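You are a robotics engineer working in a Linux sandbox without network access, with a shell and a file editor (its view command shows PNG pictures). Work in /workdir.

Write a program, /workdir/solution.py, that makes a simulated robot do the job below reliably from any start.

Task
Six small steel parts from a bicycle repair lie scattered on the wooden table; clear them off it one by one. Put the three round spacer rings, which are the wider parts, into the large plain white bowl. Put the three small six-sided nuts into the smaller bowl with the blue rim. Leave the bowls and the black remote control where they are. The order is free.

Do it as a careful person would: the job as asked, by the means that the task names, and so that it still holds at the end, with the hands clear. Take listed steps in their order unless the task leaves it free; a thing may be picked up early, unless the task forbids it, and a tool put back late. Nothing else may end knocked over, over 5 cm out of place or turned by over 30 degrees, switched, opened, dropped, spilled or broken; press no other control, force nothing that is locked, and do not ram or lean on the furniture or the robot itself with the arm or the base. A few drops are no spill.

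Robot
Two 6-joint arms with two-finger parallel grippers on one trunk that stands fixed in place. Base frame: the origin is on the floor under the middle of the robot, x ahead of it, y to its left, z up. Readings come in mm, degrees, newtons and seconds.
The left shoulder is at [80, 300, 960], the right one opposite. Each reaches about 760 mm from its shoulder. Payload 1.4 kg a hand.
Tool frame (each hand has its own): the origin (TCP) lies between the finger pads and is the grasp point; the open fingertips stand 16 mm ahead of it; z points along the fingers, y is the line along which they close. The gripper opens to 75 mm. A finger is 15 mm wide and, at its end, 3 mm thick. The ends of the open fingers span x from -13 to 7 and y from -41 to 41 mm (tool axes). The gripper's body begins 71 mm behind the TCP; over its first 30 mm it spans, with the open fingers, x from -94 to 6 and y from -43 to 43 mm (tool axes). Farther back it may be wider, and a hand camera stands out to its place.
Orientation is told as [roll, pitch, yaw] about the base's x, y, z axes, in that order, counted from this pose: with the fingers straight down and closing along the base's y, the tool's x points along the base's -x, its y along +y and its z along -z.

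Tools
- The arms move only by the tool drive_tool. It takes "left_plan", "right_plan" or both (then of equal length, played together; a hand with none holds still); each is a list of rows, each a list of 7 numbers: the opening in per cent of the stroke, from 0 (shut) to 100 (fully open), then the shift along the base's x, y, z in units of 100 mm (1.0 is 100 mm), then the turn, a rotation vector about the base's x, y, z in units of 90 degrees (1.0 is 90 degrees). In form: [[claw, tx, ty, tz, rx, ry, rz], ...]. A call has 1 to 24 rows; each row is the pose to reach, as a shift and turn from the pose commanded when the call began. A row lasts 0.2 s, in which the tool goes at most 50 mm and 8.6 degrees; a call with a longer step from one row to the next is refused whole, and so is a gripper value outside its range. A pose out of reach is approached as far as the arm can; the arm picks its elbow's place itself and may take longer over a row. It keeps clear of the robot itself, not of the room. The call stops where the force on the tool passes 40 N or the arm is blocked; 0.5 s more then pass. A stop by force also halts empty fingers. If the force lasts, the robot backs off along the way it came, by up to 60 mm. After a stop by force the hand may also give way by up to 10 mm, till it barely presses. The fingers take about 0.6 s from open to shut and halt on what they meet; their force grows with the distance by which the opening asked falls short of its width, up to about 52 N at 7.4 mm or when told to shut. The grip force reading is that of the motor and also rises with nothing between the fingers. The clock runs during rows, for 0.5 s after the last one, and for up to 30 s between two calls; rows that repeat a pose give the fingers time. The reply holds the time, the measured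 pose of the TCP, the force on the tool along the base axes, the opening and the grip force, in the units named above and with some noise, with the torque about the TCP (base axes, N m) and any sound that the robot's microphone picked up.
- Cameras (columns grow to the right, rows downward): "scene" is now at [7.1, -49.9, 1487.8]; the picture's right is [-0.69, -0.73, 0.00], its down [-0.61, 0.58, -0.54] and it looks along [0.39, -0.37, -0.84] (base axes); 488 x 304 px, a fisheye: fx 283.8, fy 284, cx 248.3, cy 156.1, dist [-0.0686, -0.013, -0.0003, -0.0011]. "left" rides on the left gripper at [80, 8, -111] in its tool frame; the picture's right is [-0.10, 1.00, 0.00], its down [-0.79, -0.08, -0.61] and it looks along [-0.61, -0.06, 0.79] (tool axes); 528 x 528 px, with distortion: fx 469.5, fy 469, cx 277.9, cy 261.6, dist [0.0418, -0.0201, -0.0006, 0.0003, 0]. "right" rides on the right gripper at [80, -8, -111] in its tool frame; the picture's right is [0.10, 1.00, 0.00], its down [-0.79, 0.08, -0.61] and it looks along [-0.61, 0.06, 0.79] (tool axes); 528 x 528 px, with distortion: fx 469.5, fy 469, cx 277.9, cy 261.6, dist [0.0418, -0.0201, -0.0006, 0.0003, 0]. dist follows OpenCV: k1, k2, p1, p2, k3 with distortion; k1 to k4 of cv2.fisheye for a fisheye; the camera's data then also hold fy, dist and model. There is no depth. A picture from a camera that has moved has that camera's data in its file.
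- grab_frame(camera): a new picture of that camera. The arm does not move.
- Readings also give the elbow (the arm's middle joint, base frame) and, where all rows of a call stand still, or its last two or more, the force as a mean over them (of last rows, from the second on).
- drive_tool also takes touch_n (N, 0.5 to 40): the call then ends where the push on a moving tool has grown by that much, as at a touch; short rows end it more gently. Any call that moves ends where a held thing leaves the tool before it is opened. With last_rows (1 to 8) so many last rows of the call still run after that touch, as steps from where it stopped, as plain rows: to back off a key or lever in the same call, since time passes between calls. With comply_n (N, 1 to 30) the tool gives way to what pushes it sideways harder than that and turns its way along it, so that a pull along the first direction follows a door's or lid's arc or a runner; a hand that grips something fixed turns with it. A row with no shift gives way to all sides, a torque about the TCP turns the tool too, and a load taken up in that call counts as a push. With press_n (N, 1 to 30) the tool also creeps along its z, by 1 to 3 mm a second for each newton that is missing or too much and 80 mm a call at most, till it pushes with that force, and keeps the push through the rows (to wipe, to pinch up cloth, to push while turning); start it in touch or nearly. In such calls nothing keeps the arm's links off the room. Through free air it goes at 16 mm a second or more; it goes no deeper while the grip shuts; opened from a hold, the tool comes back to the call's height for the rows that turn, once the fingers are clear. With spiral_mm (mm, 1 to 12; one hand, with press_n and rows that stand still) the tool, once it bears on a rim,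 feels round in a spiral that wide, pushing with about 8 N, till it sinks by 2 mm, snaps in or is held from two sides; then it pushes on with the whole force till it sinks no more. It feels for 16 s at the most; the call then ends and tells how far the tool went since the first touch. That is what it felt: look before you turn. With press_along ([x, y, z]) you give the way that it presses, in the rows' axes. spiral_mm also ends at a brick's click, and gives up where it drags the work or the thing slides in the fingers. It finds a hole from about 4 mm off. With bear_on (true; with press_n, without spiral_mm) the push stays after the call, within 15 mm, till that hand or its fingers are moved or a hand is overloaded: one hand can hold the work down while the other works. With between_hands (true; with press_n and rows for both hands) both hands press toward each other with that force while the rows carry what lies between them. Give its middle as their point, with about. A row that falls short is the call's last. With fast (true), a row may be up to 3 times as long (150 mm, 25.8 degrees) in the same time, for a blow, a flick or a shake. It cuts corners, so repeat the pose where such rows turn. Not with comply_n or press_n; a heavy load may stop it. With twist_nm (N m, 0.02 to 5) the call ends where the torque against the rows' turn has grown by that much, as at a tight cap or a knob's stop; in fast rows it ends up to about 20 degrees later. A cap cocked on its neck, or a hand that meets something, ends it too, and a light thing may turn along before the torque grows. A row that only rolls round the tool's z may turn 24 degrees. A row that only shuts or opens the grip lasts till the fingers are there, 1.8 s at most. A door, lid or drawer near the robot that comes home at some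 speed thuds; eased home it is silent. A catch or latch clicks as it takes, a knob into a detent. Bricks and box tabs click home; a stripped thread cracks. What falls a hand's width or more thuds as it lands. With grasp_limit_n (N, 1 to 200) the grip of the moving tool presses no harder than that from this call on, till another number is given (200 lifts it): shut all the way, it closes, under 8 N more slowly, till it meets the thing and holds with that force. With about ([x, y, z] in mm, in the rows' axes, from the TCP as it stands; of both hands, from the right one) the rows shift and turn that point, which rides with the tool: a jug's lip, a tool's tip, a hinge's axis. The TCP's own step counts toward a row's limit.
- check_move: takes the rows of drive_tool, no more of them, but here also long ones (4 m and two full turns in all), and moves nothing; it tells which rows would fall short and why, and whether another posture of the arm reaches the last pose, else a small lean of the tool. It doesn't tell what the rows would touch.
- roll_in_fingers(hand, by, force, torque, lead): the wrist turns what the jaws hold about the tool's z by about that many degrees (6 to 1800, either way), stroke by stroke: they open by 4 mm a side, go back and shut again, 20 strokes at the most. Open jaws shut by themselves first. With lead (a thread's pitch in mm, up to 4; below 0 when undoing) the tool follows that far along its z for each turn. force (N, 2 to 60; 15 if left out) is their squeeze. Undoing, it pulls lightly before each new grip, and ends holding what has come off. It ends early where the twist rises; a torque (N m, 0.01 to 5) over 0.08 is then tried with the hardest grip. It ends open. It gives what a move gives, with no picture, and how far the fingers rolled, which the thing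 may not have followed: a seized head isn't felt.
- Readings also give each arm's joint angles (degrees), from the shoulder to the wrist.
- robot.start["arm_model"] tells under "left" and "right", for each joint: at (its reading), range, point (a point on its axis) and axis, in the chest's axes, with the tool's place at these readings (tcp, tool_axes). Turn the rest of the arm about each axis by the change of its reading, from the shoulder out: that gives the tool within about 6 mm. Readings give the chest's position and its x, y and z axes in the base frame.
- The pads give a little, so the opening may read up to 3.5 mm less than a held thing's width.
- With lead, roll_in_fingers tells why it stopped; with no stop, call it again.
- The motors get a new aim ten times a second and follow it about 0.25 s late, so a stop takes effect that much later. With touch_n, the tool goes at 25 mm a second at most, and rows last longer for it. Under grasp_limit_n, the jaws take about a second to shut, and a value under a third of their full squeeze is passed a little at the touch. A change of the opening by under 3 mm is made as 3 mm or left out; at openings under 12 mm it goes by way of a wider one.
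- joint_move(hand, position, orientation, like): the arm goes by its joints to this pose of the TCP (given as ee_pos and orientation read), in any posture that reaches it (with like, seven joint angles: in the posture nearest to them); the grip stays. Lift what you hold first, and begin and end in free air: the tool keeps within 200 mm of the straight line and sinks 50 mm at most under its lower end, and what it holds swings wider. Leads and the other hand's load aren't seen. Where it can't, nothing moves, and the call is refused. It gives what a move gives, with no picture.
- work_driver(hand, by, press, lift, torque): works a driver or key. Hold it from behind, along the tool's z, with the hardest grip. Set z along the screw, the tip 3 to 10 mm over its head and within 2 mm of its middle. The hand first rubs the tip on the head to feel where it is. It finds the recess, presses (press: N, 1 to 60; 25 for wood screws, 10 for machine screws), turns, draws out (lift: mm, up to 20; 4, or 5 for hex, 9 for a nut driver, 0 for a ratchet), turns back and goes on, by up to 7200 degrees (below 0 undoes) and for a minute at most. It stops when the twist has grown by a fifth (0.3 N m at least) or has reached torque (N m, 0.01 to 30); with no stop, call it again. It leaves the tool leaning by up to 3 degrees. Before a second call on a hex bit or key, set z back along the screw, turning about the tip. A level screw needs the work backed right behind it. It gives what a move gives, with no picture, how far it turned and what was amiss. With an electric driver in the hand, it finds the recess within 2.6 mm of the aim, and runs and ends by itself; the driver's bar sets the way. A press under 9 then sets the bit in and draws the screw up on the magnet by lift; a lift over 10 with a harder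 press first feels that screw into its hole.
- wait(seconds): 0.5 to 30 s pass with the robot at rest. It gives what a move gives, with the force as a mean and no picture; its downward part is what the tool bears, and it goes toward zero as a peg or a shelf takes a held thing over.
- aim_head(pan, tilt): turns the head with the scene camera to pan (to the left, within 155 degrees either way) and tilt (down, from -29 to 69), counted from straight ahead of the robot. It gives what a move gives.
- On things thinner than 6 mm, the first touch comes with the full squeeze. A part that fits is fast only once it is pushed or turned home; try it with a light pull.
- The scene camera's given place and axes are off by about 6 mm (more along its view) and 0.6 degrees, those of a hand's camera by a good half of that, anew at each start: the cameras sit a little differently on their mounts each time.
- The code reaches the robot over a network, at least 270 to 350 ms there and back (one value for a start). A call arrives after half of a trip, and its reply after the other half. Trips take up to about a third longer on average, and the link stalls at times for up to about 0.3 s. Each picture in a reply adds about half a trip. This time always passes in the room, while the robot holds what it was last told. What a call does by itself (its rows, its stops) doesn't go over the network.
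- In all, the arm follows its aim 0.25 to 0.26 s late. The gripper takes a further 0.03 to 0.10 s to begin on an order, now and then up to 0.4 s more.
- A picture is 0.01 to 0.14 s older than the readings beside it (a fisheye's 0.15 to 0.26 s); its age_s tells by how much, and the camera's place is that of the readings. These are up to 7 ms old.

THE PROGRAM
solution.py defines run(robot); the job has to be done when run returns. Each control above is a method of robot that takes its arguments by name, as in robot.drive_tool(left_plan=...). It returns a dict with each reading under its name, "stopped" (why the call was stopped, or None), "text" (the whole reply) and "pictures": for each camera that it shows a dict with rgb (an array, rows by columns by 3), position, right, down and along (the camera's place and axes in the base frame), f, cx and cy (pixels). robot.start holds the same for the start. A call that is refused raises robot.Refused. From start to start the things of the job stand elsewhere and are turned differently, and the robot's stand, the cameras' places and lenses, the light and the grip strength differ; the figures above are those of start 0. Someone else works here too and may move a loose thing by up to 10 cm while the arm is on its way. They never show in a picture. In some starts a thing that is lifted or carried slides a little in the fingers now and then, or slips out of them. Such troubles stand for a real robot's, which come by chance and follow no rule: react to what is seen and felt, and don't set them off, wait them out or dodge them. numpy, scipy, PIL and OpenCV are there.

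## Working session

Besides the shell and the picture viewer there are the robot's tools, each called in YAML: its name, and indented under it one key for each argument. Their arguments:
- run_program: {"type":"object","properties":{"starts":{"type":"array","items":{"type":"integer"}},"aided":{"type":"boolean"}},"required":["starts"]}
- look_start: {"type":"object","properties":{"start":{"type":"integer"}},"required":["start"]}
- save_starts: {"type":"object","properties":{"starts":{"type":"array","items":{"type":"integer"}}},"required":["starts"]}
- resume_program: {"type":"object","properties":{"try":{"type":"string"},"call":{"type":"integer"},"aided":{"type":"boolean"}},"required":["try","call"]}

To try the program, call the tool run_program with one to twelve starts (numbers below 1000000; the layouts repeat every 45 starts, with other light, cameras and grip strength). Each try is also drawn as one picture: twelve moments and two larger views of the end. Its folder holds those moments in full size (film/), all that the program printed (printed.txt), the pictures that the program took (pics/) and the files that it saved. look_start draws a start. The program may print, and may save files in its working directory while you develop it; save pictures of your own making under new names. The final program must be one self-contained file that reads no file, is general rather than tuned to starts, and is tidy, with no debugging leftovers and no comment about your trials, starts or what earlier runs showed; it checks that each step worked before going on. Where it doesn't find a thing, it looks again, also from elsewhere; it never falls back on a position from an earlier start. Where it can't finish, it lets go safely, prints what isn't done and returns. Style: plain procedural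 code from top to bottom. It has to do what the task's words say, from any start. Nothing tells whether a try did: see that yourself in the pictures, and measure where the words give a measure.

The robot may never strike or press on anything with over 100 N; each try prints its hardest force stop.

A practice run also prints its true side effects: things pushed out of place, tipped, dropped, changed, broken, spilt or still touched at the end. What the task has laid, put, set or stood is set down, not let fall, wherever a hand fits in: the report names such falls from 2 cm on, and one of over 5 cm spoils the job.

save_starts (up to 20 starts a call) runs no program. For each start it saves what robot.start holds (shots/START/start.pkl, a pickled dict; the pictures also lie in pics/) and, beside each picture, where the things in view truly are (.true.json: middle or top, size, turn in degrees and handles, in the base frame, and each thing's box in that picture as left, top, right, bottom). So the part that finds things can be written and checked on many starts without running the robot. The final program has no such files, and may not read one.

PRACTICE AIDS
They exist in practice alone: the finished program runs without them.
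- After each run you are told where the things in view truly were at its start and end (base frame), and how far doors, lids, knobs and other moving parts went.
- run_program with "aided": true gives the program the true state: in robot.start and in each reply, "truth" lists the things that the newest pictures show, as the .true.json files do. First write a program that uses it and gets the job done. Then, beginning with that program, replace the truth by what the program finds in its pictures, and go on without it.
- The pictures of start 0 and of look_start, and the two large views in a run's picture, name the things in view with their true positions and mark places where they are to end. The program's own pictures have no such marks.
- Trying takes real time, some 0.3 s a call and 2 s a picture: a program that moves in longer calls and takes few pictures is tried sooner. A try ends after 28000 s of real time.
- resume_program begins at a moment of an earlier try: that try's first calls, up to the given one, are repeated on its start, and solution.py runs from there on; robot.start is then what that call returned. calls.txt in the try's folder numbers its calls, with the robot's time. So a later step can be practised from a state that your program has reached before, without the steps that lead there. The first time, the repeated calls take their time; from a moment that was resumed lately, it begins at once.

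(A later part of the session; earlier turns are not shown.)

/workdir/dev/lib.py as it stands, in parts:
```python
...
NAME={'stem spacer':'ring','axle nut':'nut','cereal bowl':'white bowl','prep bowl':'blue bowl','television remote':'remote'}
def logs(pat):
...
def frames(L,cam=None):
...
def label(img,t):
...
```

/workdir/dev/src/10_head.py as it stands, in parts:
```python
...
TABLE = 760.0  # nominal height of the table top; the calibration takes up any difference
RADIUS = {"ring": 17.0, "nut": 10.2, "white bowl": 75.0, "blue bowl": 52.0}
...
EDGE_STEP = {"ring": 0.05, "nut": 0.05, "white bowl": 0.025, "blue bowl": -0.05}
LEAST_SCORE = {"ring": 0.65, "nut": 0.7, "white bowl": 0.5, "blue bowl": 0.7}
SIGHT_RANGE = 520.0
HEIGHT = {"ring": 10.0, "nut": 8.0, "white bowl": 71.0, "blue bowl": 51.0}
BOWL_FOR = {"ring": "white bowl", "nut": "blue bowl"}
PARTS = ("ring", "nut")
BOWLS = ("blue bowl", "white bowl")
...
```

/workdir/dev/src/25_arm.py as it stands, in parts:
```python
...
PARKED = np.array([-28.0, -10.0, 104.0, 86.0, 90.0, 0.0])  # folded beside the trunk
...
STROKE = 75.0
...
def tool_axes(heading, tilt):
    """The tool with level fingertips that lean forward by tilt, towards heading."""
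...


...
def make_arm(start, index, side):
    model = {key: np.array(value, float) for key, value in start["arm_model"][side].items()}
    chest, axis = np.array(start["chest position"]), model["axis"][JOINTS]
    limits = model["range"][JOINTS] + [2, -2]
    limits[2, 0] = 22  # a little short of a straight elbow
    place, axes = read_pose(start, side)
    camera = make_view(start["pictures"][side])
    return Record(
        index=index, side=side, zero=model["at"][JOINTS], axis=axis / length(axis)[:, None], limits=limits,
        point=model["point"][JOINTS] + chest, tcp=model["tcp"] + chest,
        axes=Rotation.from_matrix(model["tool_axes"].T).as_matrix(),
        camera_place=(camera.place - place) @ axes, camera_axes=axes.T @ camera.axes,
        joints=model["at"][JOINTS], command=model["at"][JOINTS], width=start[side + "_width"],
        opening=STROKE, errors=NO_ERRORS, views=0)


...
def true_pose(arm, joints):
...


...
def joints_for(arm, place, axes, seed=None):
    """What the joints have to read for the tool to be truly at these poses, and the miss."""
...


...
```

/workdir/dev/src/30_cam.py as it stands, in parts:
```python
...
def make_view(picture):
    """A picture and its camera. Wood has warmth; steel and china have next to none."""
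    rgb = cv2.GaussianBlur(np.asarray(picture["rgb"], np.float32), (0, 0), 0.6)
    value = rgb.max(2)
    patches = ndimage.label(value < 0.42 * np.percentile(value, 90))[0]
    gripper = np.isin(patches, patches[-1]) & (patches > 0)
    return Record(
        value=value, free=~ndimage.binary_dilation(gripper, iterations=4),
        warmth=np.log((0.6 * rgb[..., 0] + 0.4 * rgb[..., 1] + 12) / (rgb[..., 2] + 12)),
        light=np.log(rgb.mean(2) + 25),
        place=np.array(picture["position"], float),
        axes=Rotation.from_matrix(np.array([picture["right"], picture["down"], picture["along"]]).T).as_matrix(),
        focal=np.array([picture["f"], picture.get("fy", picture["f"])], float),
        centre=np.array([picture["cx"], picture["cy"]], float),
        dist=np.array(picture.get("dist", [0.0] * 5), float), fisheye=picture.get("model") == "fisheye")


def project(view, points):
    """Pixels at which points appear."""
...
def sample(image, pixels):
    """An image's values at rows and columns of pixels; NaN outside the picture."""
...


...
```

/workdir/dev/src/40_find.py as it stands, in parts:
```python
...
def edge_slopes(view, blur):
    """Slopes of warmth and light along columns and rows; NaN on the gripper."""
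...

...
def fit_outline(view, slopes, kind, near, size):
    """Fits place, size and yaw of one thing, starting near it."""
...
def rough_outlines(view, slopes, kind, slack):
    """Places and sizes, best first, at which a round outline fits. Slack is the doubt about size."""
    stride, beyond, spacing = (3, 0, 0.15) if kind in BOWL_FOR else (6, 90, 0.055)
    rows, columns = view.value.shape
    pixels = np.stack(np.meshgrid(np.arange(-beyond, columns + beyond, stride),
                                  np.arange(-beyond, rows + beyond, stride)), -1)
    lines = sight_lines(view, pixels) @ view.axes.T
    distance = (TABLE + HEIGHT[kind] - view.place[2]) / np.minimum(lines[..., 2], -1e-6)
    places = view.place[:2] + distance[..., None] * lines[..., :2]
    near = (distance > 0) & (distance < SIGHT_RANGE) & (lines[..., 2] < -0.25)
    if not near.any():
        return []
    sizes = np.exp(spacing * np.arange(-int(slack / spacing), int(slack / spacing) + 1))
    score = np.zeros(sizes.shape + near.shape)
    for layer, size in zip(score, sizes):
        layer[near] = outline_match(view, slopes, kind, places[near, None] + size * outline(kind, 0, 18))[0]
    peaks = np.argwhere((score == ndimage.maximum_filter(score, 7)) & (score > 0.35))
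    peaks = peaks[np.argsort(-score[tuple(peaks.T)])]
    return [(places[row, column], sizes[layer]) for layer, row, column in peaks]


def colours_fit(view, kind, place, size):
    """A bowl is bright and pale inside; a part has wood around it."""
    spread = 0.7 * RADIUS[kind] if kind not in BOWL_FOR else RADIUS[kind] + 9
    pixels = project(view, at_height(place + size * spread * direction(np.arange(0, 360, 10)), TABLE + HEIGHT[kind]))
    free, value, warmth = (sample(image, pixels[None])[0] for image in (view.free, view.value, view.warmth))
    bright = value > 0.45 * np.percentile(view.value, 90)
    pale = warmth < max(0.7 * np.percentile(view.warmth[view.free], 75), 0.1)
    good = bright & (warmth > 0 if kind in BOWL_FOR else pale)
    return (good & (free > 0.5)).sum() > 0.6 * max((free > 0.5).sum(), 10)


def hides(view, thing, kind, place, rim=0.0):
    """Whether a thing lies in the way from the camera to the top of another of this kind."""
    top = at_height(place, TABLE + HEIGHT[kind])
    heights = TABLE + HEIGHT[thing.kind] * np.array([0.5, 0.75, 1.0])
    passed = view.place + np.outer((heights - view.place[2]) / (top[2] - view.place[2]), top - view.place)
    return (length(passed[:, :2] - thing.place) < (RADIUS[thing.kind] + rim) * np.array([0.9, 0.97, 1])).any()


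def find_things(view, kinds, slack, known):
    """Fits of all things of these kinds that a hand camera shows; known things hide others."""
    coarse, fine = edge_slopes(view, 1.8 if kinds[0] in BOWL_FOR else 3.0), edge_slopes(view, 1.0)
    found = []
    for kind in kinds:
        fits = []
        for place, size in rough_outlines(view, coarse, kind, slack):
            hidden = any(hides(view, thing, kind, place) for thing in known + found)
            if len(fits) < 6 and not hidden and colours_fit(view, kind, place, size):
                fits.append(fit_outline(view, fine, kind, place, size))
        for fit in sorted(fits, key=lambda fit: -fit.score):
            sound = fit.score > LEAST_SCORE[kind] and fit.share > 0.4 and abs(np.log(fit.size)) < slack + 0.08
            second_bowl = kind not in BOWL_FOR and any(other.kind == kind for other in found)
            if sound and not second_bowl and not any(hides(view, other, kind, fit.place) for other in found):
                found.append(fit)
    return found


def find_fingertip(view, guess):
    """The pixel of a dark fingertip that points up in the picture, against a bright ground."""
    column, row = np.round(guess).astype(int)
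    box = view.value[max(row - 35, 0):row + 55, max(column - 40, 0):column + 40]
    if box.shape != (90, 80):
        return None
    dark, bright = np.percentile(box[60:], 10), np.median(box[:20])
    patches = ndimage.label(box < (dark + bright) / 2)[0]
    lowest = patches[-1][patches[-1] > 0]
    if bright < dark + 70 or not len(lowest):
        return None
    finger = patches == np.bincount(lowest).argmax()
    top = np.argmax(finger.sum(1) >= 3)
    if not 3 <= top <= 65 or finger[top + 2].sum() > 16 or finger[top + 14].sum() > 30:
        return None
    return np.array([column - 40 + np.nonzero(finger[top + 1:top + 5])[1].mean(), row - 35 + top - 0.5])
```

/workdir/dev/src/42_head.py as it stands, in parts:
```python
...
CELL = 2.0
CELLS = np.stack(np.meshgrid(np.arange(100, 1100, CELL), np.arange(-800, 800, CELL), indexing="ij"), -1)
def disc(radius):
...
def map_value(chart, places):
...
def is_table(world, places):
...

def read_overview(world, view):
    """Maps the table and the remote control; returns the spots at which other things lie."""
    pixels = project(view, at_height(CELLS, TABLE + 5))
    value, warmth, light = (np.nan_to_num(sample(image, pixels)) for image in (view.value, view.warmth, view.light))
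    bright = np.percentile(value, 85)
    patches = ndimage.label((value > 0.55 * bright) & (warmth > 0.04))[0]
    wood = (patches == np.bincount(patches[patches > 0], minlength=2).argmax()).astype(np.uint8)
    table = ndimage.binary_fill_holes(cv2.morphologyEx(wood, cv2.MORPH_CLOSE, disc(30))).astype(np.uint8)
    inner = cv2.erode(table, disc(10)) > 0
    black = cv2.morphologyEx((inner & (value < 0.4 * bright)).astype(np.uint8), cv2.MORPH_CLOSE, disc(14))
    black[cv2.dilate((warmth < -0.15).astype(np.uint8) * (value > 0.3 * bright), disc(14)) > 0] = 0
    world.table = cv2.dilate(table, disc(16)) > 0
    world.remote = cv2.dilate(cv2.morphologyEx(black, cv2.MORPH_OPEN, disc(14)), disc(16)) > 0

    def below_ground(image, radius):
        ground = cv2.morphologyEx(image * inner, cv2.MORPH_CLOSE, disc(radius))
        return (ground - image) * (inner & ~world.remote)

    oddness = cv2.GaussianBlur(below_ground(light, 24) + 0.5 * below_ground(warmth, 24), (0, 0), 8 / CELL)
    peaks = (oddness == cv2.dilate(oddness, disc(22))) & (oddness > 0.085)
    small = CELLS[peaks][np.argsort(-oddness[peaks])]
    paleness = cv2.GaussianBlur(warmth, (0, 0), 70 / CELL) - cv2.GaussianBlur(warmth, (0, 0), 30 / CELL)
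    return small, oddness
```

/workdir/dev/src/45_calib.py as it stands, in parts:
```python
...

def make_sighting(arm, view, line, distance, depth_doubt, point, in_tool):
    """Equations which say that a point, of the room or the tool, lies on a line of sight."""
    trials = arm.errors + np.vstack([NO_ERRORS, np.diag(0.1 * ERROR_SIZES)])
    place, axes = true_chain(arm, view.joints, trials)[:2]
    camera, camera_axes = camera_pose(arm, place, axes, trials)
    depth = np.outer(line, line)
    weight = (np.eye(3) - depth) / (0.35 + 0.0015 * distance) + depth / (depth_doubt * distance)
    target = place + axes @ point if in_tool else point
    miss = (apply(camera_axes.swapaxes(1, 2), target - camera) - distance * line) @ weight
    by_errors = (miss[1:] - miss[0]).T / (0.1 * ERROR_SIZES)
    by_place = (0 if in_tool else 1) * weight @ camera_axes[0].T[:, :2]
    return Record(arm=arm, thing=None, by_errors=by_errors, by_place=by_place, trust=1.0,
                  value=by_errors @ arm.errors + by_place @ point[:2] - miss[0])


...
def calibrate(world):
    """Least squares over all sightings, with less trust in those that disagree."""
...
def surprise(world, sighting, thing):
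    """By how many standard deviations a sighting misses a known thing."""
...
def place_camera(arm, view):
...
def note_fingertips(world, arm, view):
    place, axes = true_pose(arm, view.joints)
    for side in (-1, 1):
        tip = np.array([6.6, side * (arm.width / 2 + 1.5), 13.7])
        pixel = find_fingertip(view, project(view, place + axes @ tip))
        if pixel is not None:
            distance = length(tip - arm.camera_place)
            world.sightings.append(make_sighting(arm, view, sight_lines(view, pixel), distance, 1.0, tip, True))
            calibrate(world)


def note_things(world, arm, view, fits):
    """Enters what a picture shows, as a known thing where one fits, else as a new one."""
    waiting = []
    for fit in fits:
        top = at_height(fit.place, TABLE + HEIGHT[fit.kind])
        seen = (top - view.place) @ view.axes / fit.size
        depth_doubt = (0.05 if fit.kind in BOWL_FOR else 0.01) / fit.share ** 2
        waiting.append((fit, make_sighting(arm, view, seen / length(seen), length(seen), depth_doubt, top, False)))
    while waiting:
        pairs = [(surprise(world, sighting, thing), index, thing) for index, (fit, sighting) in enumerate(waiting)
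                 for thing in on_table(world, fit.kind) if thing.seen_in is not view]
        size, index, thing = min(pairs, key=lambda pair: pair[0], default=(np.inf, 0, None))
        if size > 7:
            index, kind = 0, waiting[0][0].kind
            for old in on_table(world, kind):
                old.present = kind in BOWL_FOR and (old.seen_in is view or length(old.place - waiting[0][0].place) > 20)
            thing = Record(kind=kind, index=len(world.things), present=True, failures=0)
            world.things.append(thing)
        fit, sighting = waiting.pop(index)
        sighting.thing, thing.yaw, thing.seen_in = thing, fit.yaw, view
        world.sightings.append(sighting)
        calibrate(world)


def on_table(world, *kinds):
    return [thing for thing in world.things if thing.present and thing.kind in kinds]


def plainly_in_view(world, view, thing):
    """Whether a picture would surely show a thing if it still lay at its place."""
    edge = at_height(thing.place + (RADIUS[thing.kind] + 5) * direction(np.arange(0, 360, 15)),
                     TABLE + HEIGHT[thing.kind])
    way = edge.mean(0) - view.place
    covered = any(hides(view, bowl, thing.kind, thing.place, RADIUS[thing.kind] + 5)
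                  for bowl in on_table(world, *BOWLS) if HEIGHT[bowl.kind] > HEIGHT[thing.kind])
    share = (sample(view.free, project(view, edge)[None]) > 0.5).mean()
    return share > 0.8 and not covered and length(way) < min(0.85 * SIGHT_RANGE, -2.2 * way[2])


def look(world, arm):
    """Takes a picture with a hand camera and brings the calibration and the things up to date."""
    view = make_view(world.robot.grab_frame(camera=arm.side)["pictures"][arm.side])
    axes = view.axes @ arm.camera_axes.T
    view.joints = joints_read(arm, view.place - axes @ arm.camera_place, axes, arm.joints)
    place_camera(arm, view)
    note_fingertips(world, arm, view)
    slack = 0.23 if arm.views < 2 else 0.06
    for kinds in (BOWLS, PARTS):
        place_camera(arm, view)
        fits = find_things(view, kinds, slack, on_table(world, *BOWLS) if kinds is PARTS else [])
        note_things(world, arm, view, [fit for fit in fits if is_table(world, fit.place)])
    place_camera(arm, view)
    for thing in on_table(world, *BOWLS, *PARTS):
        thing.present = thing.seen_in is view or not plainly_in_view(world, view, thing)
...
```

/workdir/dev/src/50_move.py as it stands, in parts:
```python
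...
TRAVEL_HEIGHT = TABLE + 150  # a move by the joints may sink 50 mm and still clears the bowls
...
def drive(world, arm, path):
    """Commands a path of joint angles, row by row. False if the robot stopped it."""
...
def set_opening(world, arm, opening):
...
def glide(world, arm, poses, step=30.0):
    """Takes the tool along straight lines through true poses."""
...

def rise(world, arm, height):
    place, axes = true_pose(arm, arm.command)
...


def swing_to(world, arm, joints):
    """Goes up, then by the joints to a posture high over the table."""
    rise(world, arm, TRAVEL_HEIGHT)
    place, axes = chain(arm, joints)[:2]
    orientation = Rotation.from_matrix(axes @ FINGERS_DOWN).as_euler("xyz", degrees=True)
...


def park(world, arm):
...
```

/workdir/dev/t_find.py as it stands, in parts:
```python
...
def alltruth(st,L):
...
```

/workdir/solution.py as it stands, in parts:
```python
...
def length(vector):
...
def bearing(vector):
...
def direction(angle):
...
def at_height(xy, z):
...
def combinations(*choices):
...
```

View /workdir/view/a.png

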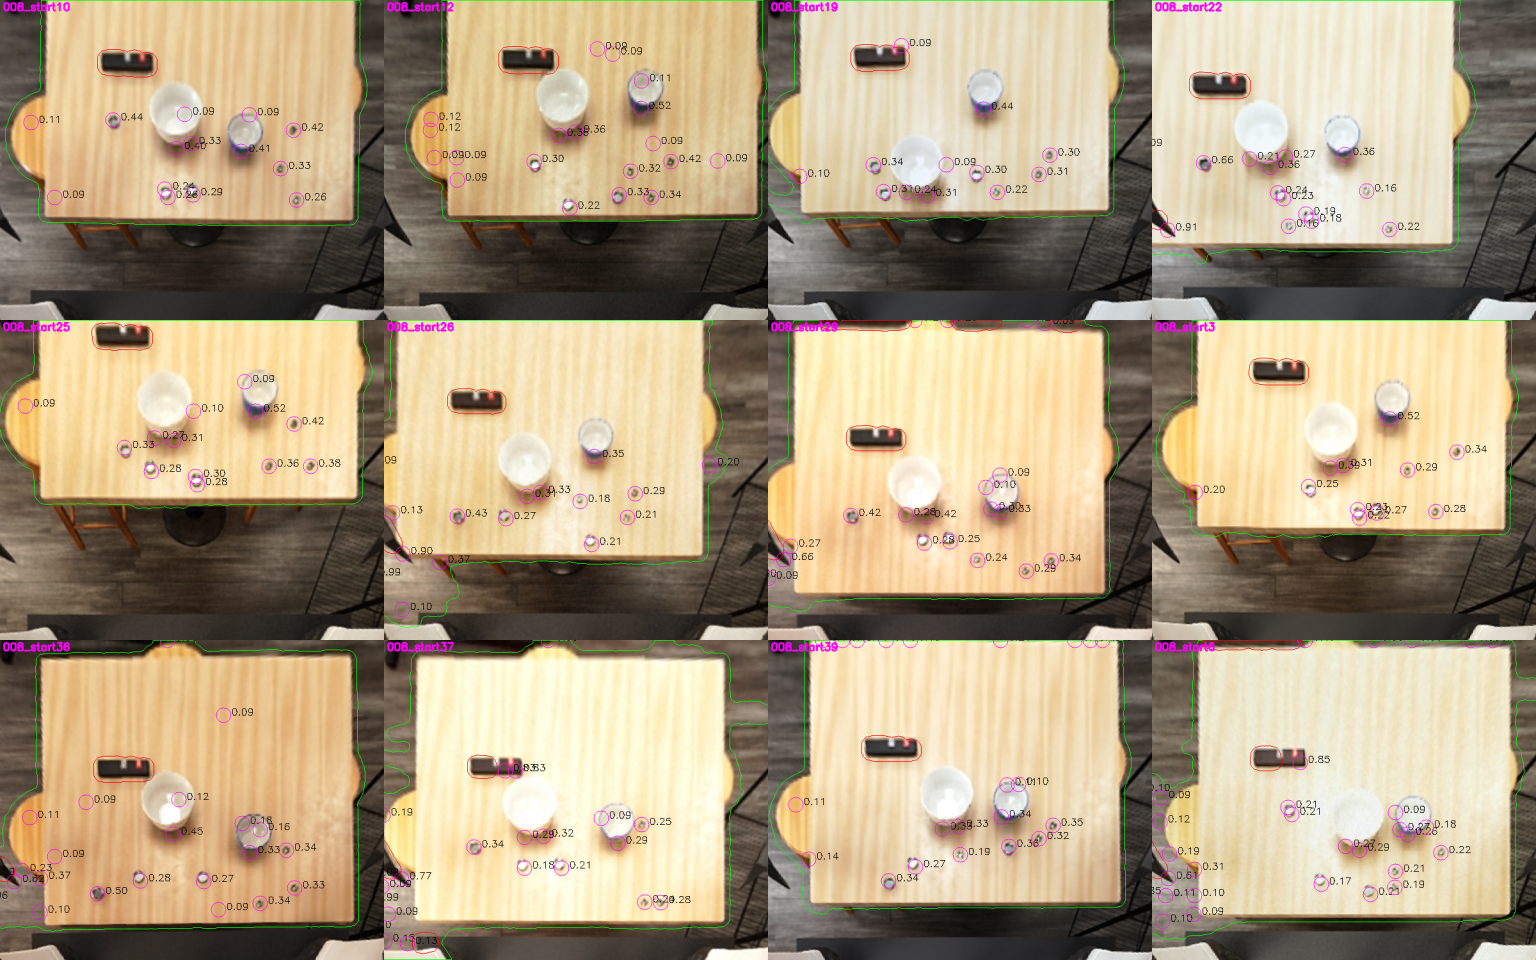

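```bash
cd /workdir/dev
python3 - <<'EOF'
s=open('src/42_head.py').read()
a=s.index('def read_overview')
s=s[:a]+'''def largest_patch(mask):
    patches = ndimage.label(mask)[0]
    return ((patches == np.bincount(patches[patches > 0], minlength=1).argmax()) & mask).astype(np.uint8)


def read_overview(world, view):
    """Maps the table and the remote control; returns the spots at which other things lie."""
    pixels = project(view, at_height(CELLS, TABLE + 5))
    value, warmth, light = (np.nan_to_num(sample(image, pixels)) for image in (view.value, view.warmth, view.light))
    bright = np.percentile(value, 85)
    wood = cv2.morphologyEx(largest_patch((value > 0.68 * bright) & (warmth > 0.03)), cv2.MORPH_CLOSE, disc(36))
    table = ndimage.binary_fill_holes(wood).astype(np.uint8)
    table = cv2.morphologyEx(table, cv2.MORPH_OPEN, np.ones((201, 201), np.uint8), borderValue=0)
    inner = cv2.erode(table, disc(10), borderValue=0) > 0
    black = cv2.morphologyEx((inner & (value < 0.5 * bright)).astype(np.uint8), cv2.MORPH_CLOSE, disc(20))
    remote = largest_patch(black > 0)
    world.table = cv2.dilate(table, disc(16)) > 0
    world.remote = cv2.dilate(remote * (remote.sum() * CELL ** 2 > 4000), disc(16)) > 0
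    ground = inner & ~world.remote
    oddness = sum(weight * (cv2.morphologyEx(image * ground, cv2.MORPH_CLOSE, disc(24)) - image) * ground
                  for image, weight in ((light, 1.0), (warmth, 0.5)))
    oddness = cv2.GaussianBlur(oddness, (0, 0), 8 / CELL)
    peaks = (oddness == cv2.dilate(oddness, disc(30))) & (oddness > 0.125)
    return CELLS[peaks]
'''
open('src/42_head.py','w').write(s)

s=open('src/40_find.py').read()
s=s.replace("ndimage.maximum_filter(score, 7)","ndimage.maximum_filter(score, (1, 7, 7))")
s=s.replace("(3, 0, 0.15) if kind in BOWL_FOR else (6, 90, 0.055)","(3, 0, 0.14) if kind in PARTS else (6, 90, 0.05)")
s=s.replace("near = (distance > 0) & (distance < SIGHT_RANGE) & (lines[..., 2] < -0.25)","near = (distance > 0) & (distance < SIGHT_RANGE) & (lines[..., 2] < -0.28)")
a=s.index('def colours_fit'); b=s.index('def hides')
s=s[:a]+'''def colours_fit(view, kind, place, size):
    """A bowl is bright and pale inside; a part has wood around it."""
    spread = RADIUS[kind] + 7 if kind in PARTS else 0.7 * RADIUS[kind]
    pixels = project(view, at_height(place + size * spread * direction(np.arange(0, 360, 10)), TABLE + HEIGHT[kind]))
    free, value, warmth = (sample(image, pixels[None])[0] for image in (view.free, view.value, view.warmth))
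    coloured = warmth > 0 if kind in PARTS else warmth < max(0.8 * view.wood_warmth, 0.1)
    good = (free > 0.5) & (value > 0.4 * view.brightness) & coloured
    return good.sum() > 0.6 * max((free > 0.5).sum(), 25 if kind in PARTS else 10)


'''+s[b:]
a=s.index('def find_things'); b=s.index('def find_fingertip')
s=s[:a]+'''def find_things(view, kinds, slack, bowls):
    """Fits of all things of these kinds that a hand camera shows, apart from the known bowls' contents."""
    coarse, fine = edge_slopes(view, 1.8 if kinds is PARTS else 3.0), edge_slopes(view, 1.0)
    found = []
    for kind in kinds:
        others = [bowl for bowl in bowls if bowl.kind != kind]
        fits = []
        for place, size in rough_outlines(view, coarse, kind, slack):
            hidden = any(hides(view, thing, kind, place) for thing in others + found)
            if len(fits) < (8 if kind in PARTS else 3) and not hidden and colours_fit(view, kind, place, size):
                fits.append(fit_outline(view, fine, kind, place, size))
        for fit in sorted(fits, key=lambda fit: -fit.score):
            least = LEAST[kind]
            sound = fit.score > least.score and fit.share > least.share and abs(np.log(fit.size)) < slack + 0.07
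            fit.certain = fit.score > least.new_score and fit.share > least.new_share
            second_bowl = kind in BOWLS and any(other.kind == kind for other in found)
            if sound and not second_bowl and not any(hides(view, other, kind, fit.place) for other in found):
                found.append(fit)
    return found


'''+s[b:]
open('src/40_find.py','w').write(s)

s=open('src/10_head.py').read()
s=s.replace('LEAST_SCORE = {"ring": 0.65, "nut": 0.7, "white bowl": 0.5, "blue bowl": 0.7}\n','''LEAST = {"ring": Record(score=0.7, share=0.7, new_score=0.82, new_share=0.9),
         "nut": Record(score=0.7, share=0.7, new_score=0.82, new_share=0.9),
         "white bowl": Record(score=0.5, share=0.4, new_score=0.55, new_share=0.7),
         "blue bowl": Record(score=0.75, share=0.4, new_score=0.9, new_share=0.7)}
''')
open('src/10_head.py','w').write(s)

s=open('src/30_cam.py').read()
s=s.replace('''    patches = ndimage.label(value < 0.42 * np.percentile(value, 90))[0]
''','''    warmth = np.log((0.6 * rgb[..., 0] + 0.4 * rgb[..., 1] + 12) / (rgb[..., 2] + 12))
    brightness = np.percentile(value, 90)
    patches = ndimage.label(value < 0.42 * brightness)[0]
''')
s=s.replace('''        warmth=np.log((0.6 * rgb[..., 0] + 0.4 * rgb[..., 1] + 12) / (rgb[..., 2] + 12)),
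        light=np.log(rgb.mean(2) + 25),
''','''        warmth=warmth, light=np.log(rgb.mean(2) + 25), brightness=brightness,
        wood_warmth=np.percentile(warmth[value > 0.5 * brightness], 80),
''')
open('src/30_cam.py','w').write(s)

s=open('src/45_calib.py').read()
a=s.index('def note_things'); b=s.index('def on_table')
s=s[:a]+'''def note_things(world, arm, view, fits):
    """Enters what a picture shows: as a known thing where one fits, else as a new one."""
    waiting = []
    for fit in fits:
        top = at_height(fit.place, TABLE + HEIGHT[fit.kind])
        seen = (top - view.place) @ view.axes / fit.size
        depth_doubt = (0.05 if fit.kind in PARTS else 0.012) / fit.share ** 2
        waiting.append((fit, make_sighting(arm, view, seen / length(seen), length(seen), depth_doubt, top, False)))
    while waiting:
        pairs = [(surprise(world, sighting, thing), index, thing)
                 for index, (fit, sighting) in enumerate(waiting) for thing in on_table(world, fit.kind)
                 if thing.seen_in is not view and (arm.linked or thing.kind in BOWLS or arm.side in thing.seen_by)]
        size, index, thing = min(pairs, key=lambda pair: pair[0], default=(np.inf, 0, None))
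        fit, sighting = waiting.pop(index if size < 6 else 0)
        if size >= 6:
            if not fit.certain:
                continue
            for old in on_table(world, fit.kind):
                old.present = fit.kind in PARTS and (old.seen_in is view or length(old.place - fit.place) > 18)
            thing = Record(kind=fit.kind, index=len(world.things), present=True, seen_by=set(), tries=0)
            world.things.append(thing)
        sighting.thing, thing.yaw, thing.seen_in = thing, fit.yaw, view
        thing.seen_by.add(arm.side)
        for each in world.arms:
            each.linked |= len(thing.seen_by) == 2
        world.sightings.append(sighting)
        calibrate(world)


'''+s[b:]
a=s.index('    slack = 0.23')
s=s[:a]+'''    calibrated = arm.views >= FIRST_VIEWS
    for kinds in (BOWLS, PARTS) if calibrated else (PARTS,):
        place_camera(arm, view)
        fits = find_things(view, kinds, 0.06 if calibrated else 0.16, on_table(world, *BOWLS))
        note_things(world, arm, view, [fit for fit in fits if is_table(world, fit.place)])
    place_camera(arm, view)
    for thing in on_table(world, *BOWLS, *PARTS):
        if calibrated and thing.seen_in is not view and plainly_in_view(world, view, thing):
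            thing.present = False
    arm.views += any(thing.seen_in is view for thing in world.things)
    return view
'''
s=s.replace('''    for side in (-1, 1):
        tip''','''    for side in (-1, 1) if arm.width > 14 else ():
        tip''')
s=s.replace("return share > 0.8 and not covered and length(way) < min(0.85 * SIGHT_RANGE, -2.2 * way[2])","return share > (0.95 if thing.kind in PARTS else 0.8) and not covered and length(way) < min(0.85 * SIGHT_RANGE, -2.2 * way[2])")
s=s.replace("\n\ndef make_sighting","\n\nFIRST_VIEWS = 3  # views of parts that an arm needs before its places are trusted\n\n\ndef make_sighting")
open('src/45_calib.py','w').write(s)
s=open('src/25_arm.py').read()
s=s.replace("views=0)","views=0, linked=False)")
open('src/25_arm.py','w').write(s)

s=open('src/50_move.py').read()
s=s.replace('''def rise(world''','''def settle(world, arm, place, axes, tolerance):
    """Takes up the joints' friction, which leaves each short of its aim. Returns what is still missing."""
    goal = joints_for(arm, place, axes, arm.joints)[0]
    for _ in range(3):
        if length(place - true_pose(arm, arm.joints)[0]) < tolerance:
            break
        missing, lag = goal - arm.joints, np.minimum(np.abs(arm.command - arm.joints), 1.6)
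        onward = (arm.command - arm.joints) * missing > 0
        command = goal + np.sign(missing) * lag * np.where(onward, 1.0, 0.7)
        command = np.where(np.abs(missing) > 0.05, command, arm.command)
        if not drive(world, arm, [(arm.command + command) / 2, command]):
            break
    return place - true_pose(arm, arm.joints)[0]


def rise(world''')
s=s.replace('''    rise(world, arm, TRAVEL_HEIGHT)
    place''','''    for other in world.arms:
        if other is not arm and not np.array_equal(joints, PARKED):
            park(world, other)
    rise(world, arm, TRAVEL_HEIGHT)
    place''')
open('src/50_move.py','w').write(s)
EOF
cat > src/60_plan.py <<'EOF'


# ---------------------------------------------------------------- planning

# Height over the table against distance from the middle, as seen from above.
PROFILE = {"ring": ([0, 17.5], [10, 10]), "nut": ([0, 11.5], [8, 8]),
           "white bowl": ([33, 50, 61, 68, 71, 76], [6, 16, 30, 48, 71, 71]),
           "blue bowl": ([23, 36, 43, 47, 48, 53], [6, 13, 23, 36, 51, 51])}
REMOTE_HEIGHT = 28.0
WIDTH = {"ring": 34.0, "nut": 19.0}
PAD = np.array([1.0, 0.0, 11.0])  # where the fingers meet a part, in the tool's axes
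TIP = np.array([6.6, 0.0, 16.0])  # the fingertips' lowest edge
LET_GO = 8.0  # how far the fingers open to release a part


def hand_points(arm, opening):
    """Points on the underside of fingers, gripper body, camera and wrist, in the tool's axes."""
    points = []
    for back in range(0, 70, 4):
        web = np.interp(back, [0, 16, 26, 36, 46, 54], [-4, -16, -27, -42, -64, -92])
        outer = opening / 2 + 3 + 0.3 * back
        points += [(x, side * outer, TIP[2] - back)
                   for x in np.linspace(web, TIP[0], 3 + int(-web / 8)) for side in (-1, 1)]
    across = np.linspace(-1, 1, 11) * max(43, opening / 2 + 26)
    points += [(x, y, -54) for x in np.linspace(-94, 6, 11) for y in across]
    points += [(6, y, z) for z in (-64, -74, -84) for y in across]
    points += [(x, arm.camera_place[1] + y, z) for x in np.linspace(6, 97, 11) for y in (-15, 0, 15)
               for z in (-102, -131)]
    points += [(0, y, z) for y in (-35, 0, 35) for z in range(-140, -220, -12)]
    return np.array(points)


def part_points(kind, grasp_axes):
    """Points on a held part, in the tool's axes, with its middle first."""
    edge = RADIUS[kind] * direction(np.arange(0, 360, 30))
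    level = np.vstack([[0, 0, HEIGHT[kind] / 2], at_height(edge, 0.0), at_height(edge, HEIGHT[kind])])
    return (level - grip_place(np.zeros(2), grasp_axes) + [0, 0, TABLE]) @ grasp_axes


def grip_place(spot, axes):
    """The tool's place with the pads at a spot and the fingertips on the table."""
    return at_height(spot - (axes @ PAD)[..., :2], TABLE - (axes @ TIP)[..., 2])


def relief(world, without=None):
    """Height of the things over the table, for each cell of the map."""
    heights = np.where(world.remote, REMOTE_HEIGHT, 0.0)
    for thing in on_table(world, *BOWLS, *PARTS):
        radii, tops = PROFILE[thing.kind]
        filling = max([HEIGHT[kind] for kind in world.delivered if BOWL_FOR[kind] == thing.kind], default=0)
        if thing is not without:
            tops = np.maximum(tops, tops[0] + filling)
            heights = np.maximum(heights, np.interp(length(CELLS - thing.place), radii, tops, right=0))
    return heights.astype(np.float32)


def lowest_height(heights, margin, xy, axes, points):
    """How low the tool may come straight down, keeping a margin from the things."""
    widened = cv2.dilate(heights, disc(margin))
    widened += 0.5 * margin * (widened > 0)
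    turned = points @ axes.swapaxes(-1, -2)
    return TABLE + (map_value(widened, turned[..., :2] + xy[..., None, :]) - turned[..., 2]).max(-1)


def outward_cost(joints):
    """The room beside the table is unknown, so the arms avoid swinging out there."""
    return np.maximum(PARKED[0] - joints[:, 0], 0)


def plan_view(arm, spot, aside=0.0, lean=0.0, distance=300.0):
    """A posture from which the hand camera sees a spot, in the part of the picture that the fingers leave free."""
    swing, tilt, farther = combinations(range(-45, 46, 15), range(-10, 51, 5), (0, 40, 80, 130))
    axes = tool_axes(bearing(spot - arm.point[0, :2]) + swing, tilt)
    line = axes @ arm.camera_axes @ [0, -0.26, 0.966]
    place = at_height(spot, TABLE) - (distance + farther)[:, None] * line - axes @ arm.camera_place
    joints, miss = joints_for(arm, place, axes)
    cost = np.abs(tilt - lean) + np.abs(swing - aside) / 2 + farther / 5 + outward_cost(joints)
    cost[(miss > 1) | (place[:, 2] < TRAVEL_HEIGHT) | (length(place[:, :2] - arm.point[0, :2]) < 170)] = np.inf
    return Record(arm=arm, joints=joints[cost.argmin()], cost=cost.min())


def plan_grasp(world, arm, part):
    """The best way to take a part: within reach, clear of its neighbours, a nut by its flats."""
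    swing, tilt = combinations(range(-90, 91, 5), range(0, 56, 5))
    heading = bearing(part.place - arm.point[0, :2]) + swing
    axes = tool_axes(heading, tilt)
    place = grip_place(part.place, axes)
    joints, miss = joints_for(arm, place, axes)
    cost = np.abs(tilt - 12) / 2 + np.abs(swing) / 8 + outward_cost(joints) + np.where(miss > 0.3, np.inf, 0)
    cost += np.maximum(32 - joints[:, 2], 0) / 2
    if part.kind == "nut":
        cost += ((heading - part.yaw) % 60 - 30) ** 2 / 15
    heights, best = relief(world, without=part), Record(cost=np.inf)
    for margin, spare, penalty in ((10, 26, 0), (6, 20, 12), (4, 14, 30), (2, 10, 60)):
        opening = WIDTH[part.kind] + spare
        free = lowest_height(heights, margin, place[:, :2], axes, hand_points(arm, opening)) < place[:, 2] + 0.5
        total = np.where(free, cost + penalty, np.inf)
        if total.min() < best.cost:
            best = Record(cost=total.min(), axes=axes[total.argmin()], opening=opening)
    return best


def plan_release(world, arm, kind, grasp_axes, middle, spread):
    """The pose within reach that brings a held part lowest, within some spread around a place."""
    ticks = np.linspace(-spread, spread, 7)
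    swing, tilt, *shift = combinations(range(-45, 46, 15), range(0, 76, 4), ticks, ticks)
    shift = np.stack(shift, -1)
    swing, tilt, shift = (values[length(shift) < 1.06 * spread] for values in (swing, tilt, shift))
    axes = tool_axes(bearing(middle - arm.point[0, :2]) + swing, tilt)
    held = part_points(kind, grasp_axes)
    xy = middle + shift - (axes @ held[0])[:, :2]
    points = np.vstack([held, hand_points(arm, WIDTH[kind] + LET_GO)])
    place = at_height(xy, lowest_height(relief(world), 6, xy, axes, points))
    over_table = place[:, 2] + (axes @ held[0])[:, 2] - TABLE
    joints, miss = joints_for(arm, place, axes)
    cost = over_table + np.abs(tilt - 12) / 20 + np.abs(swing) / 30 + length(shift) / 10 + outward_cost(joints) / 5
    cost[(miss > 0.3) | (over_table > 56)] = np.inf
    best = cost.argmin()
    return Record(cost=cost[best], place=place[best], axes=axes[best], over_table=over_table[best])


def plan_drop_off(world, arm, kind, grasp_axes):
    bowl = bowl_for(world, kind)
    return plan_release(world, arm, kind, grasp_axes, bowl.place, RADIUS[bowl.kind] - RADIUS[kind] - 14)


def bowl_for(world, kind):
    """The bowl for a kind of part, where it was last seen."""
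    return next((thing for thing in world.things[::-1] if thing.kind == BOWL_FOR[kind]), None)
EOF
cat > src/70_job.py <<'EOF'


# ---------------------------------------------------------------- looking around

def look_at(world, arms, spot, **wishes):
    """Looks at a spot with whichever of these arms sees it best."""
    plan = min((plan_view(arm, spot, **wishes) for arm in arms), key=lambda plan: plan.cost)
    if np.isfinite(plan.cost) and swing_to(world, plan.arm, plan.joints):
        look(world, plan.arm)


def overview(world):
    """Spots at which the head camera sees something, with the arms out of its way."""
    for arm in world.arms:
        park(world, arm)
    return read_overview(world, make_view(world.robot.grab_frame(camera="scene")["pictures"]["scene"]))


def first_views(world, arm, spots):
    """Looks at the nearest parts from several sides, so that the calibration can begin."""
    wishes = [dict(aside=-30, distance=340), dict(aside=30), dict(lean=25)]
    for spot in sorted(spots, key=lambda spot: length(spot - arm.point[0, :2])):
        before = -1
        while before < arm.views < FIRST_VIEWS:
            before = arm.views
            look_at(world, [arm], spot, **wishes[arm.views])


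def inspect(world, spots):
    """Looks closely at each spot that no known thing accounts for."""
    for spot in spots:
        if not any(length(spot - thing.place) < RADIUS[thing.kind] + 25 for thing in on_table(world, *BOWLS, *PARTS)):
            look_at(world, world.arms, spot)


# ---------------------------------------------------------------- moving one part

def holds(arm, kind):
    return WIDTH[kind] - 5 < arm.width < WIDTH[kind] + 3.5


def pick(world, arm, part):
    """Comes down on a part in stages, looking at each. Returns the grasp if the part is held."""
    grasp = plan_grasp(world, arm, part)
    if not np.isfinite(grasp.cost):
        return None
    arm.opening = grasp.opening
    above = at_height(grip_place(part.place, grasp.axes)[:2], TABLE + 115)
    for height, step in ((60, 30), (14, 15)):
        target = grip_place(part.place, grasp.axes) + [0, 0, height]
        arrived = glide(world, arm, [(above, grasp.axes)] * (height == 60) + [(target, grasp.axes)], step)
        look(world, arm)
        if not (arrived and part.present):
            return None
    target = grip_place(part.place, grasp.axes)
    glide(world, arm, [(target, grasp.axes)], 8)
    settle(world, arm, target - [0, 0, 1], grasp.axes, 1.8)
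    look(world, arm)
    missing = grip_place(part.place, grasp.axes) - true_pose(arm, arm.joints)[0]
    note("pick", arm.side, part.kind, part.place, "missing", missing, "present", part.present, grasp.cost, grasp.opening, R2(grasp.axes))
    if not part.present or length(missing[:2]) > 5 or missing[2] < -4.5:
        return None
    set_opening(world, arm, 0.0)
    note("width", arm.width)
    return grasp if holds(arm, part.kind) else None


def carry(world, arm, kind, grasp, release):
    """Takes a held part to above its release, round the other bowl. False if it is lost on the way."""
    start, start_axes = true_pose(arm, arm.command)
    points = np.vstack([part_points(kind, grasp.axes), hand_points(arm, WIDTH[kind])])
    height = TABLE + HEIGHT["white bowl"] + 28 - min((points @ axes.T)[:, 2].min() for axes in (start_axes, release.axes))
    poses = [(at_height(start[:2], height), start_axes), (at_height(release.place[:2], height), release.axes)]
    return glide(world, arm, poses, 25) and holds(arm, kind)


def put(world, arm, kind, grasp):
    release = plan_drop_off(world, arm, kind, grasp.axes)
    if not carry(world, arm, kind, grasp, release):
        return False
    view = look(world, arm)
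    note("bowl seen", bowl_for(world, kind).seen_in is view)
    release = plan_drop_off(world, arm, kind, grasp.axes)
    height = true_pose(arm, arm.command)[0][2]
    if not glide(world, arm, [(at_height(release.place[:2], height), release.axes), (release.place, release.axes)], 12):
        return False
    missing = settle(world, arm, release.place, release.axes, 2.5)
    note("release", release.over_table, R2(release.axes), "missing", missing, "width", arm.width)
    if not holds(arm, kind):
        return False
    set_opening(world, arm, arm.width + LET_GO + 1)
    glide(world, arm, [(at_height(release.place[:2], height), release.axes)], 15)
    return True


def deliver(world, part):
    """One try at bringing a part into its bowl."""
    part.tries += 1
    options = []
    for arm in world.arms:
        grasp = plan_grasp(world, arm, part)
        if np.isfinite(grasp.cost):
            options.append((grasp.cost + 2 * plan_drop_off(world, arm, part.kind, grasp.axes).cost, arm.index))
    note("options", part.kind, part.place, options)
    if not options or not np.isfinite(min(options)[0]):
        return
    arm, bowl = world.arms[min(options)[1]], bowl_for(world, part.kind)
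    if arm.side not in bowl.seen_by:
        look_at(world, [arm], bowl.place, distance=340)
    look_at(world, [arm], part.place)
    grasp = pick(world, arm, part) if part.present else None
    if grasp:
        part.present = False
        if put(world, arm, part.kind, grasp):
            world.delivered.append(part.kind)
    elif arm.opening == 0:
        set_opening(world, arm, WIDTH[part.kind] + 14)
    rise(world, arm, TRAVEL_HEIGHT - 30)
    arm.opening = STROKE
    rise(world, arm, TRAVEL_HEIGHT)


def run(robot):
    world = Record(robot=robot, things=[], sightings=[], delivered=[],
                   arms=[make_arm(robot.start, index, side) for index, side in enumerate(("right", "left"))])
    robot.aim_head(pan=0, tilt=55)
    spots = overview(world)
    for arm in world.arms:
        first_views(world, arm, spots)
    for _ in range(4):
        inspect(world, spots)
        parts = [part for part in on_table(world, *PARTS) if part.tries < 3 and bowl_for(world, part.kind)]
        if not parts:
            break
        while parts:
            deliver(world, min(parts, key=lambda part: (part.tries, part.kind, part.place[0])))
            parts = [part for part in on_table(world, *PARTS) if part.tries < 3 and bowl_for(world, part.kind)]
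        spots = overview(world)
    print("delivered", world.delivered)
EOF
cat > logproxy.py <<'EOF'


# ================= DEV ONLY =================
import pickle, time, traceback
NOTES = []
PROXY = []
def note(*a):
    NOTES.append('%4d ' % len(PROXY[0].log) + ' '.join(('%.1f' % x if isinstance(x, float) else str(x)) for x in a))
def R2(axes):
    return 'head %.0f tilt %.0f' % (bearing(axes[:, 1]) - 90, np.degrees(np.arccos(min(1, -axes[2, 2]))))
class Proxy:
    def __init__(s, robot):
        s.r = robot; s.start = robot.start; s.Refused = robot.Refused; s.log = []; s.last = robot.start; s.world = None
    def __getattr__(s, name):
        def call(**k):
            try:
                r = getattr(s.r, name)(**k)
            except s.r.Refused as e:
                note('REFUSED', name, str(e)[:300]); s.log.append(dict(name=name, k=k, refused=str(e))); raise
            if 'clock' in r: s.last = r
            s.log.append(dict(name=name, k=k, r=r, last={a: b for a, b in s.last.items() if a not in ('pictures', 'truth', 'text', 'arm_model')}))
            if r.get('stopped'): note('STOPPED', name, r['stopped'])
            return r
        return call
_look = look
def look(world, arm):
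    n = len(world.things); was = [t for t in world.things if t.present]
    view = _look(world, arm)
    PROXY[0].log[-1]['state'] = dict(errors=arm.errors, things=[(t.kind, t.index, t.place, t.present, t.seen_in is view) for t in world.things], command=arm.command, joints=view.joints)
    note('look', arm.side, 'seen', [t.kind[0] + str(t.index) for t in world.things if t.seen_in is view],
         *['NEW %s%d %s' % (t.kind[0], t.index, t.place) for t in world.things[n:]],
         *['GONE %s%d' % (t.kind[0], t.index) for t in was if not t.present])
    return view
_run = run
def run(robot):
    np.set_printoptions(precision=1, suppress=True, linewidth=200, legacy='1.25')
    p = Proxy(robot); PROXY.append(p); PROXY[0] = p; NOTES.clear(); t = time.process_time()
    try: _run(p)
    except Exception: print(traceback.format_exc())
    finally:
        note('cpu', time.process_time() - t)
        pickle.dump((robot.start, p.log), open('log.pkl', 'wb')); open('notes.txt', 'w').write('\n'.join(NOTES) + '\n')
EOF
cat > build.sh <<'EOF'
cd /workdir/dev; cat src/*.py logproxy.py > ../solution.py; python3 -m py_compile ../solution.py && wc -l ../solution.py
EOF
sh build.sh
python3 - <<'EOF'
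from lib import *
from t_find import alltruth
for n,st,L in logs('008*'):
    for i,c,p,e in frames(L,'scene'):
        v=make_view(p); w=Record(); S=read_overview(w,v)
        print(n,len(S),w.remote.sum()*4,CELLS[w.table].min(0),CELLS[w.table].max(0),end=' | ')
    if n[9:] in('3','25','36'):
        T=alltruth(st,L); w.things=[Record(kind=NAME[t['name']],place=np.array(t['centre'][:2]),yaw=t['yaw'],present=True) for t in T if 'remote' not in t['name']]; w.delivered=[]
        print()
        for part in on_table(w,*PARTS):
          for k,side in enumerate(('right','left')):
            a=make_arm(st,k,side); t=time.time(); g=plan_grasp(w,a,part); t1=time.time()-t
            if np.isfinite(g.cost):
                r=plan_drop_off(w,a,part.kind,g.axes); tl=lambda A:np.degrees(np.arccos(-A[2,2])).round()
                print('   ',side,part.kind,part.place,round(g.cost),g.opening,tl(g.axes),'rel',round(r.cost,1),round(r.over_table),tl(r.axes),r.place[:2]-bowl_for(w,part.kind).place,round(t1,1),round(time.time()-t-t1,1))
EOF
```

```text
921 ../solution.py
008_start10 9 16196 [ 398. -522.] [1098.  470.] | 008_start12 9 16516 [ 412. -582.] [1098.  416.] | 008_start19 9 15832 [ 422. -480.] [1098.  512.] | 008_start22 10 16436 [ 322. -358.] [1098.  656.] | 008_start25 9 16648 [ 526. -534.] [1098.  490.] | 
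    left ring [678. 195.] 12 60.0 35.0 rel 57.3 55 64.0 [-10.    3.3] 0.1 0.6
    left ring [629. 119.] 9 60.0 30.0 rel 57.5 55 64.0 [-10.1   3.3] 0.1 0.5
    right ring [590. -22.] 9 60.0 30.0 rel inf 77 nan [-42.  -15.3] 0.1 0.6
    left ring [590. -22.] 12 60.0 35.0 rel 57.3 55 64.0 [-10.    3.3] 0.1 0.5
    right nut [ 635. -244.] 10 45.0 25.0 rel 52.2 48 68.0 [-21.   -1.5] 0.1 0.5
    right nut [ 635. -371.] 9 45.0 25.0 rel 52.2 48 68.0 [-21.   -1.5] 0.1 0.6
008_start26 9 14996 [ 348. -414.] [1098.  574.] | 008_start29 13 16088 [ 230. -466.] [1098.  538.] | 008_start3 8 16068 [ 432. -522.] [1098.  472.] | 
    right ring [565. 102.] 14 60.0 40.0 rel 47.8 46 56.0 [-8.2 -4.3] 0.1 0.5
    left ring [565. 102.] 2 60.0 15.0 rel 36.7 35 48.0 [-7.6  3.1] 0.2 0.6
    right ring [495. -48.] 4 60.0 10.0 rel 49.5 47 56.0 [-8.1 -4.3] 0.1 0.7
    left ring [495. -48.] 4 60.0 20.0 rel 39.1 37 48.0 [-7.6  3.2] 0.1 0.5
    right ring [ 509. -105.] 5 60.0 10.0 rel 49.5 47 56.0 [-8.1 -4.3] 0.1 0.5
    left ring [ 509. -105.] 9 60.0 30.0 rel 35.8 34 48.0 [-7.5  3.1] 0.1 0.5
    right nut [ 695. -360.] 15 45.0 40.0 rel 55.2 51 68.0 [-29.7  -2.3] 0.1 0.5
    right nut [ 632. -203.] 8 45.0 25.0 rel 56.1 51 68.0 [-30.1  -2.4] 0.1 0.5
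    right nut [ 504. -292.] 4 45.0 10.0 rel 57.2 53 68.0 [-29.7  -2.3] 0.1 0.6
008_start36 10 15968 [ 198. -518.] [1062.  480.] | 
    right ring [304. 287.] 12 60.0 35.0 rel 15.5 14 36.0 [-4.6 -3.4] 0.1 0.5
    left ring [304. 287.] 1 60.0 10.0 rel 15.9 16 16.0 [-1.9  1. ] 0.1 0.5
    right ring [355. 159.] 2 60.0 15.0 rel 18.5 18 28.0 [-3.7 -2.7] 0.1 0.6
    left ring [355. 159.] 1 60.0 10.0 rel 15.9 16 16.0 [-1.9  1. ] 0.1 0.5
    right ring [351. -41.] 1 60.0 10.0 rel 19.7 19 28.0 [-3.7 -2.7] 0.1 0.5
    left ring [351. -41.] 1 60.0 10.0 rel 15.9 16 16.0 [-1.9  1. ] 0.1 0.5
    right nut [ 434. -304.] 1 45.0 10.0 rel 13.7 14 12.0 [-1.3 -0.4] 0.1 0.5
    right nut [ 267. -218.] 5 45.0 10.0 rel 13.7 14 12.0 [-1.3 -0.4] 0.1 0.5
    left nut [ 267. -218.] 4 45.0 20.0 rel 18.9 16 40.0 [ 4.7 -3.7] 0.1 0.6
    right nut [ 315. -328.] 3 45.0 10.0 rel 13.7 14 12.0 [-1.3 -0.4] 0.1 0.5
    left nut [ 315. -328.] 21 45.0 50.0 rel 19.1 16 40.0 [-0.9 -3.6] 0.1 0.5
008_start37 8 14176 [ 204. -480.] [1058.  538.] | 008_start39 9 15564 [ 264. -514.] [1098.  484.] | 008_start6 19 15156 [ 224. -536.] [1098.  478.] | <stdin>:14: RuntimeWarning: invalid value encountered in arccos
```

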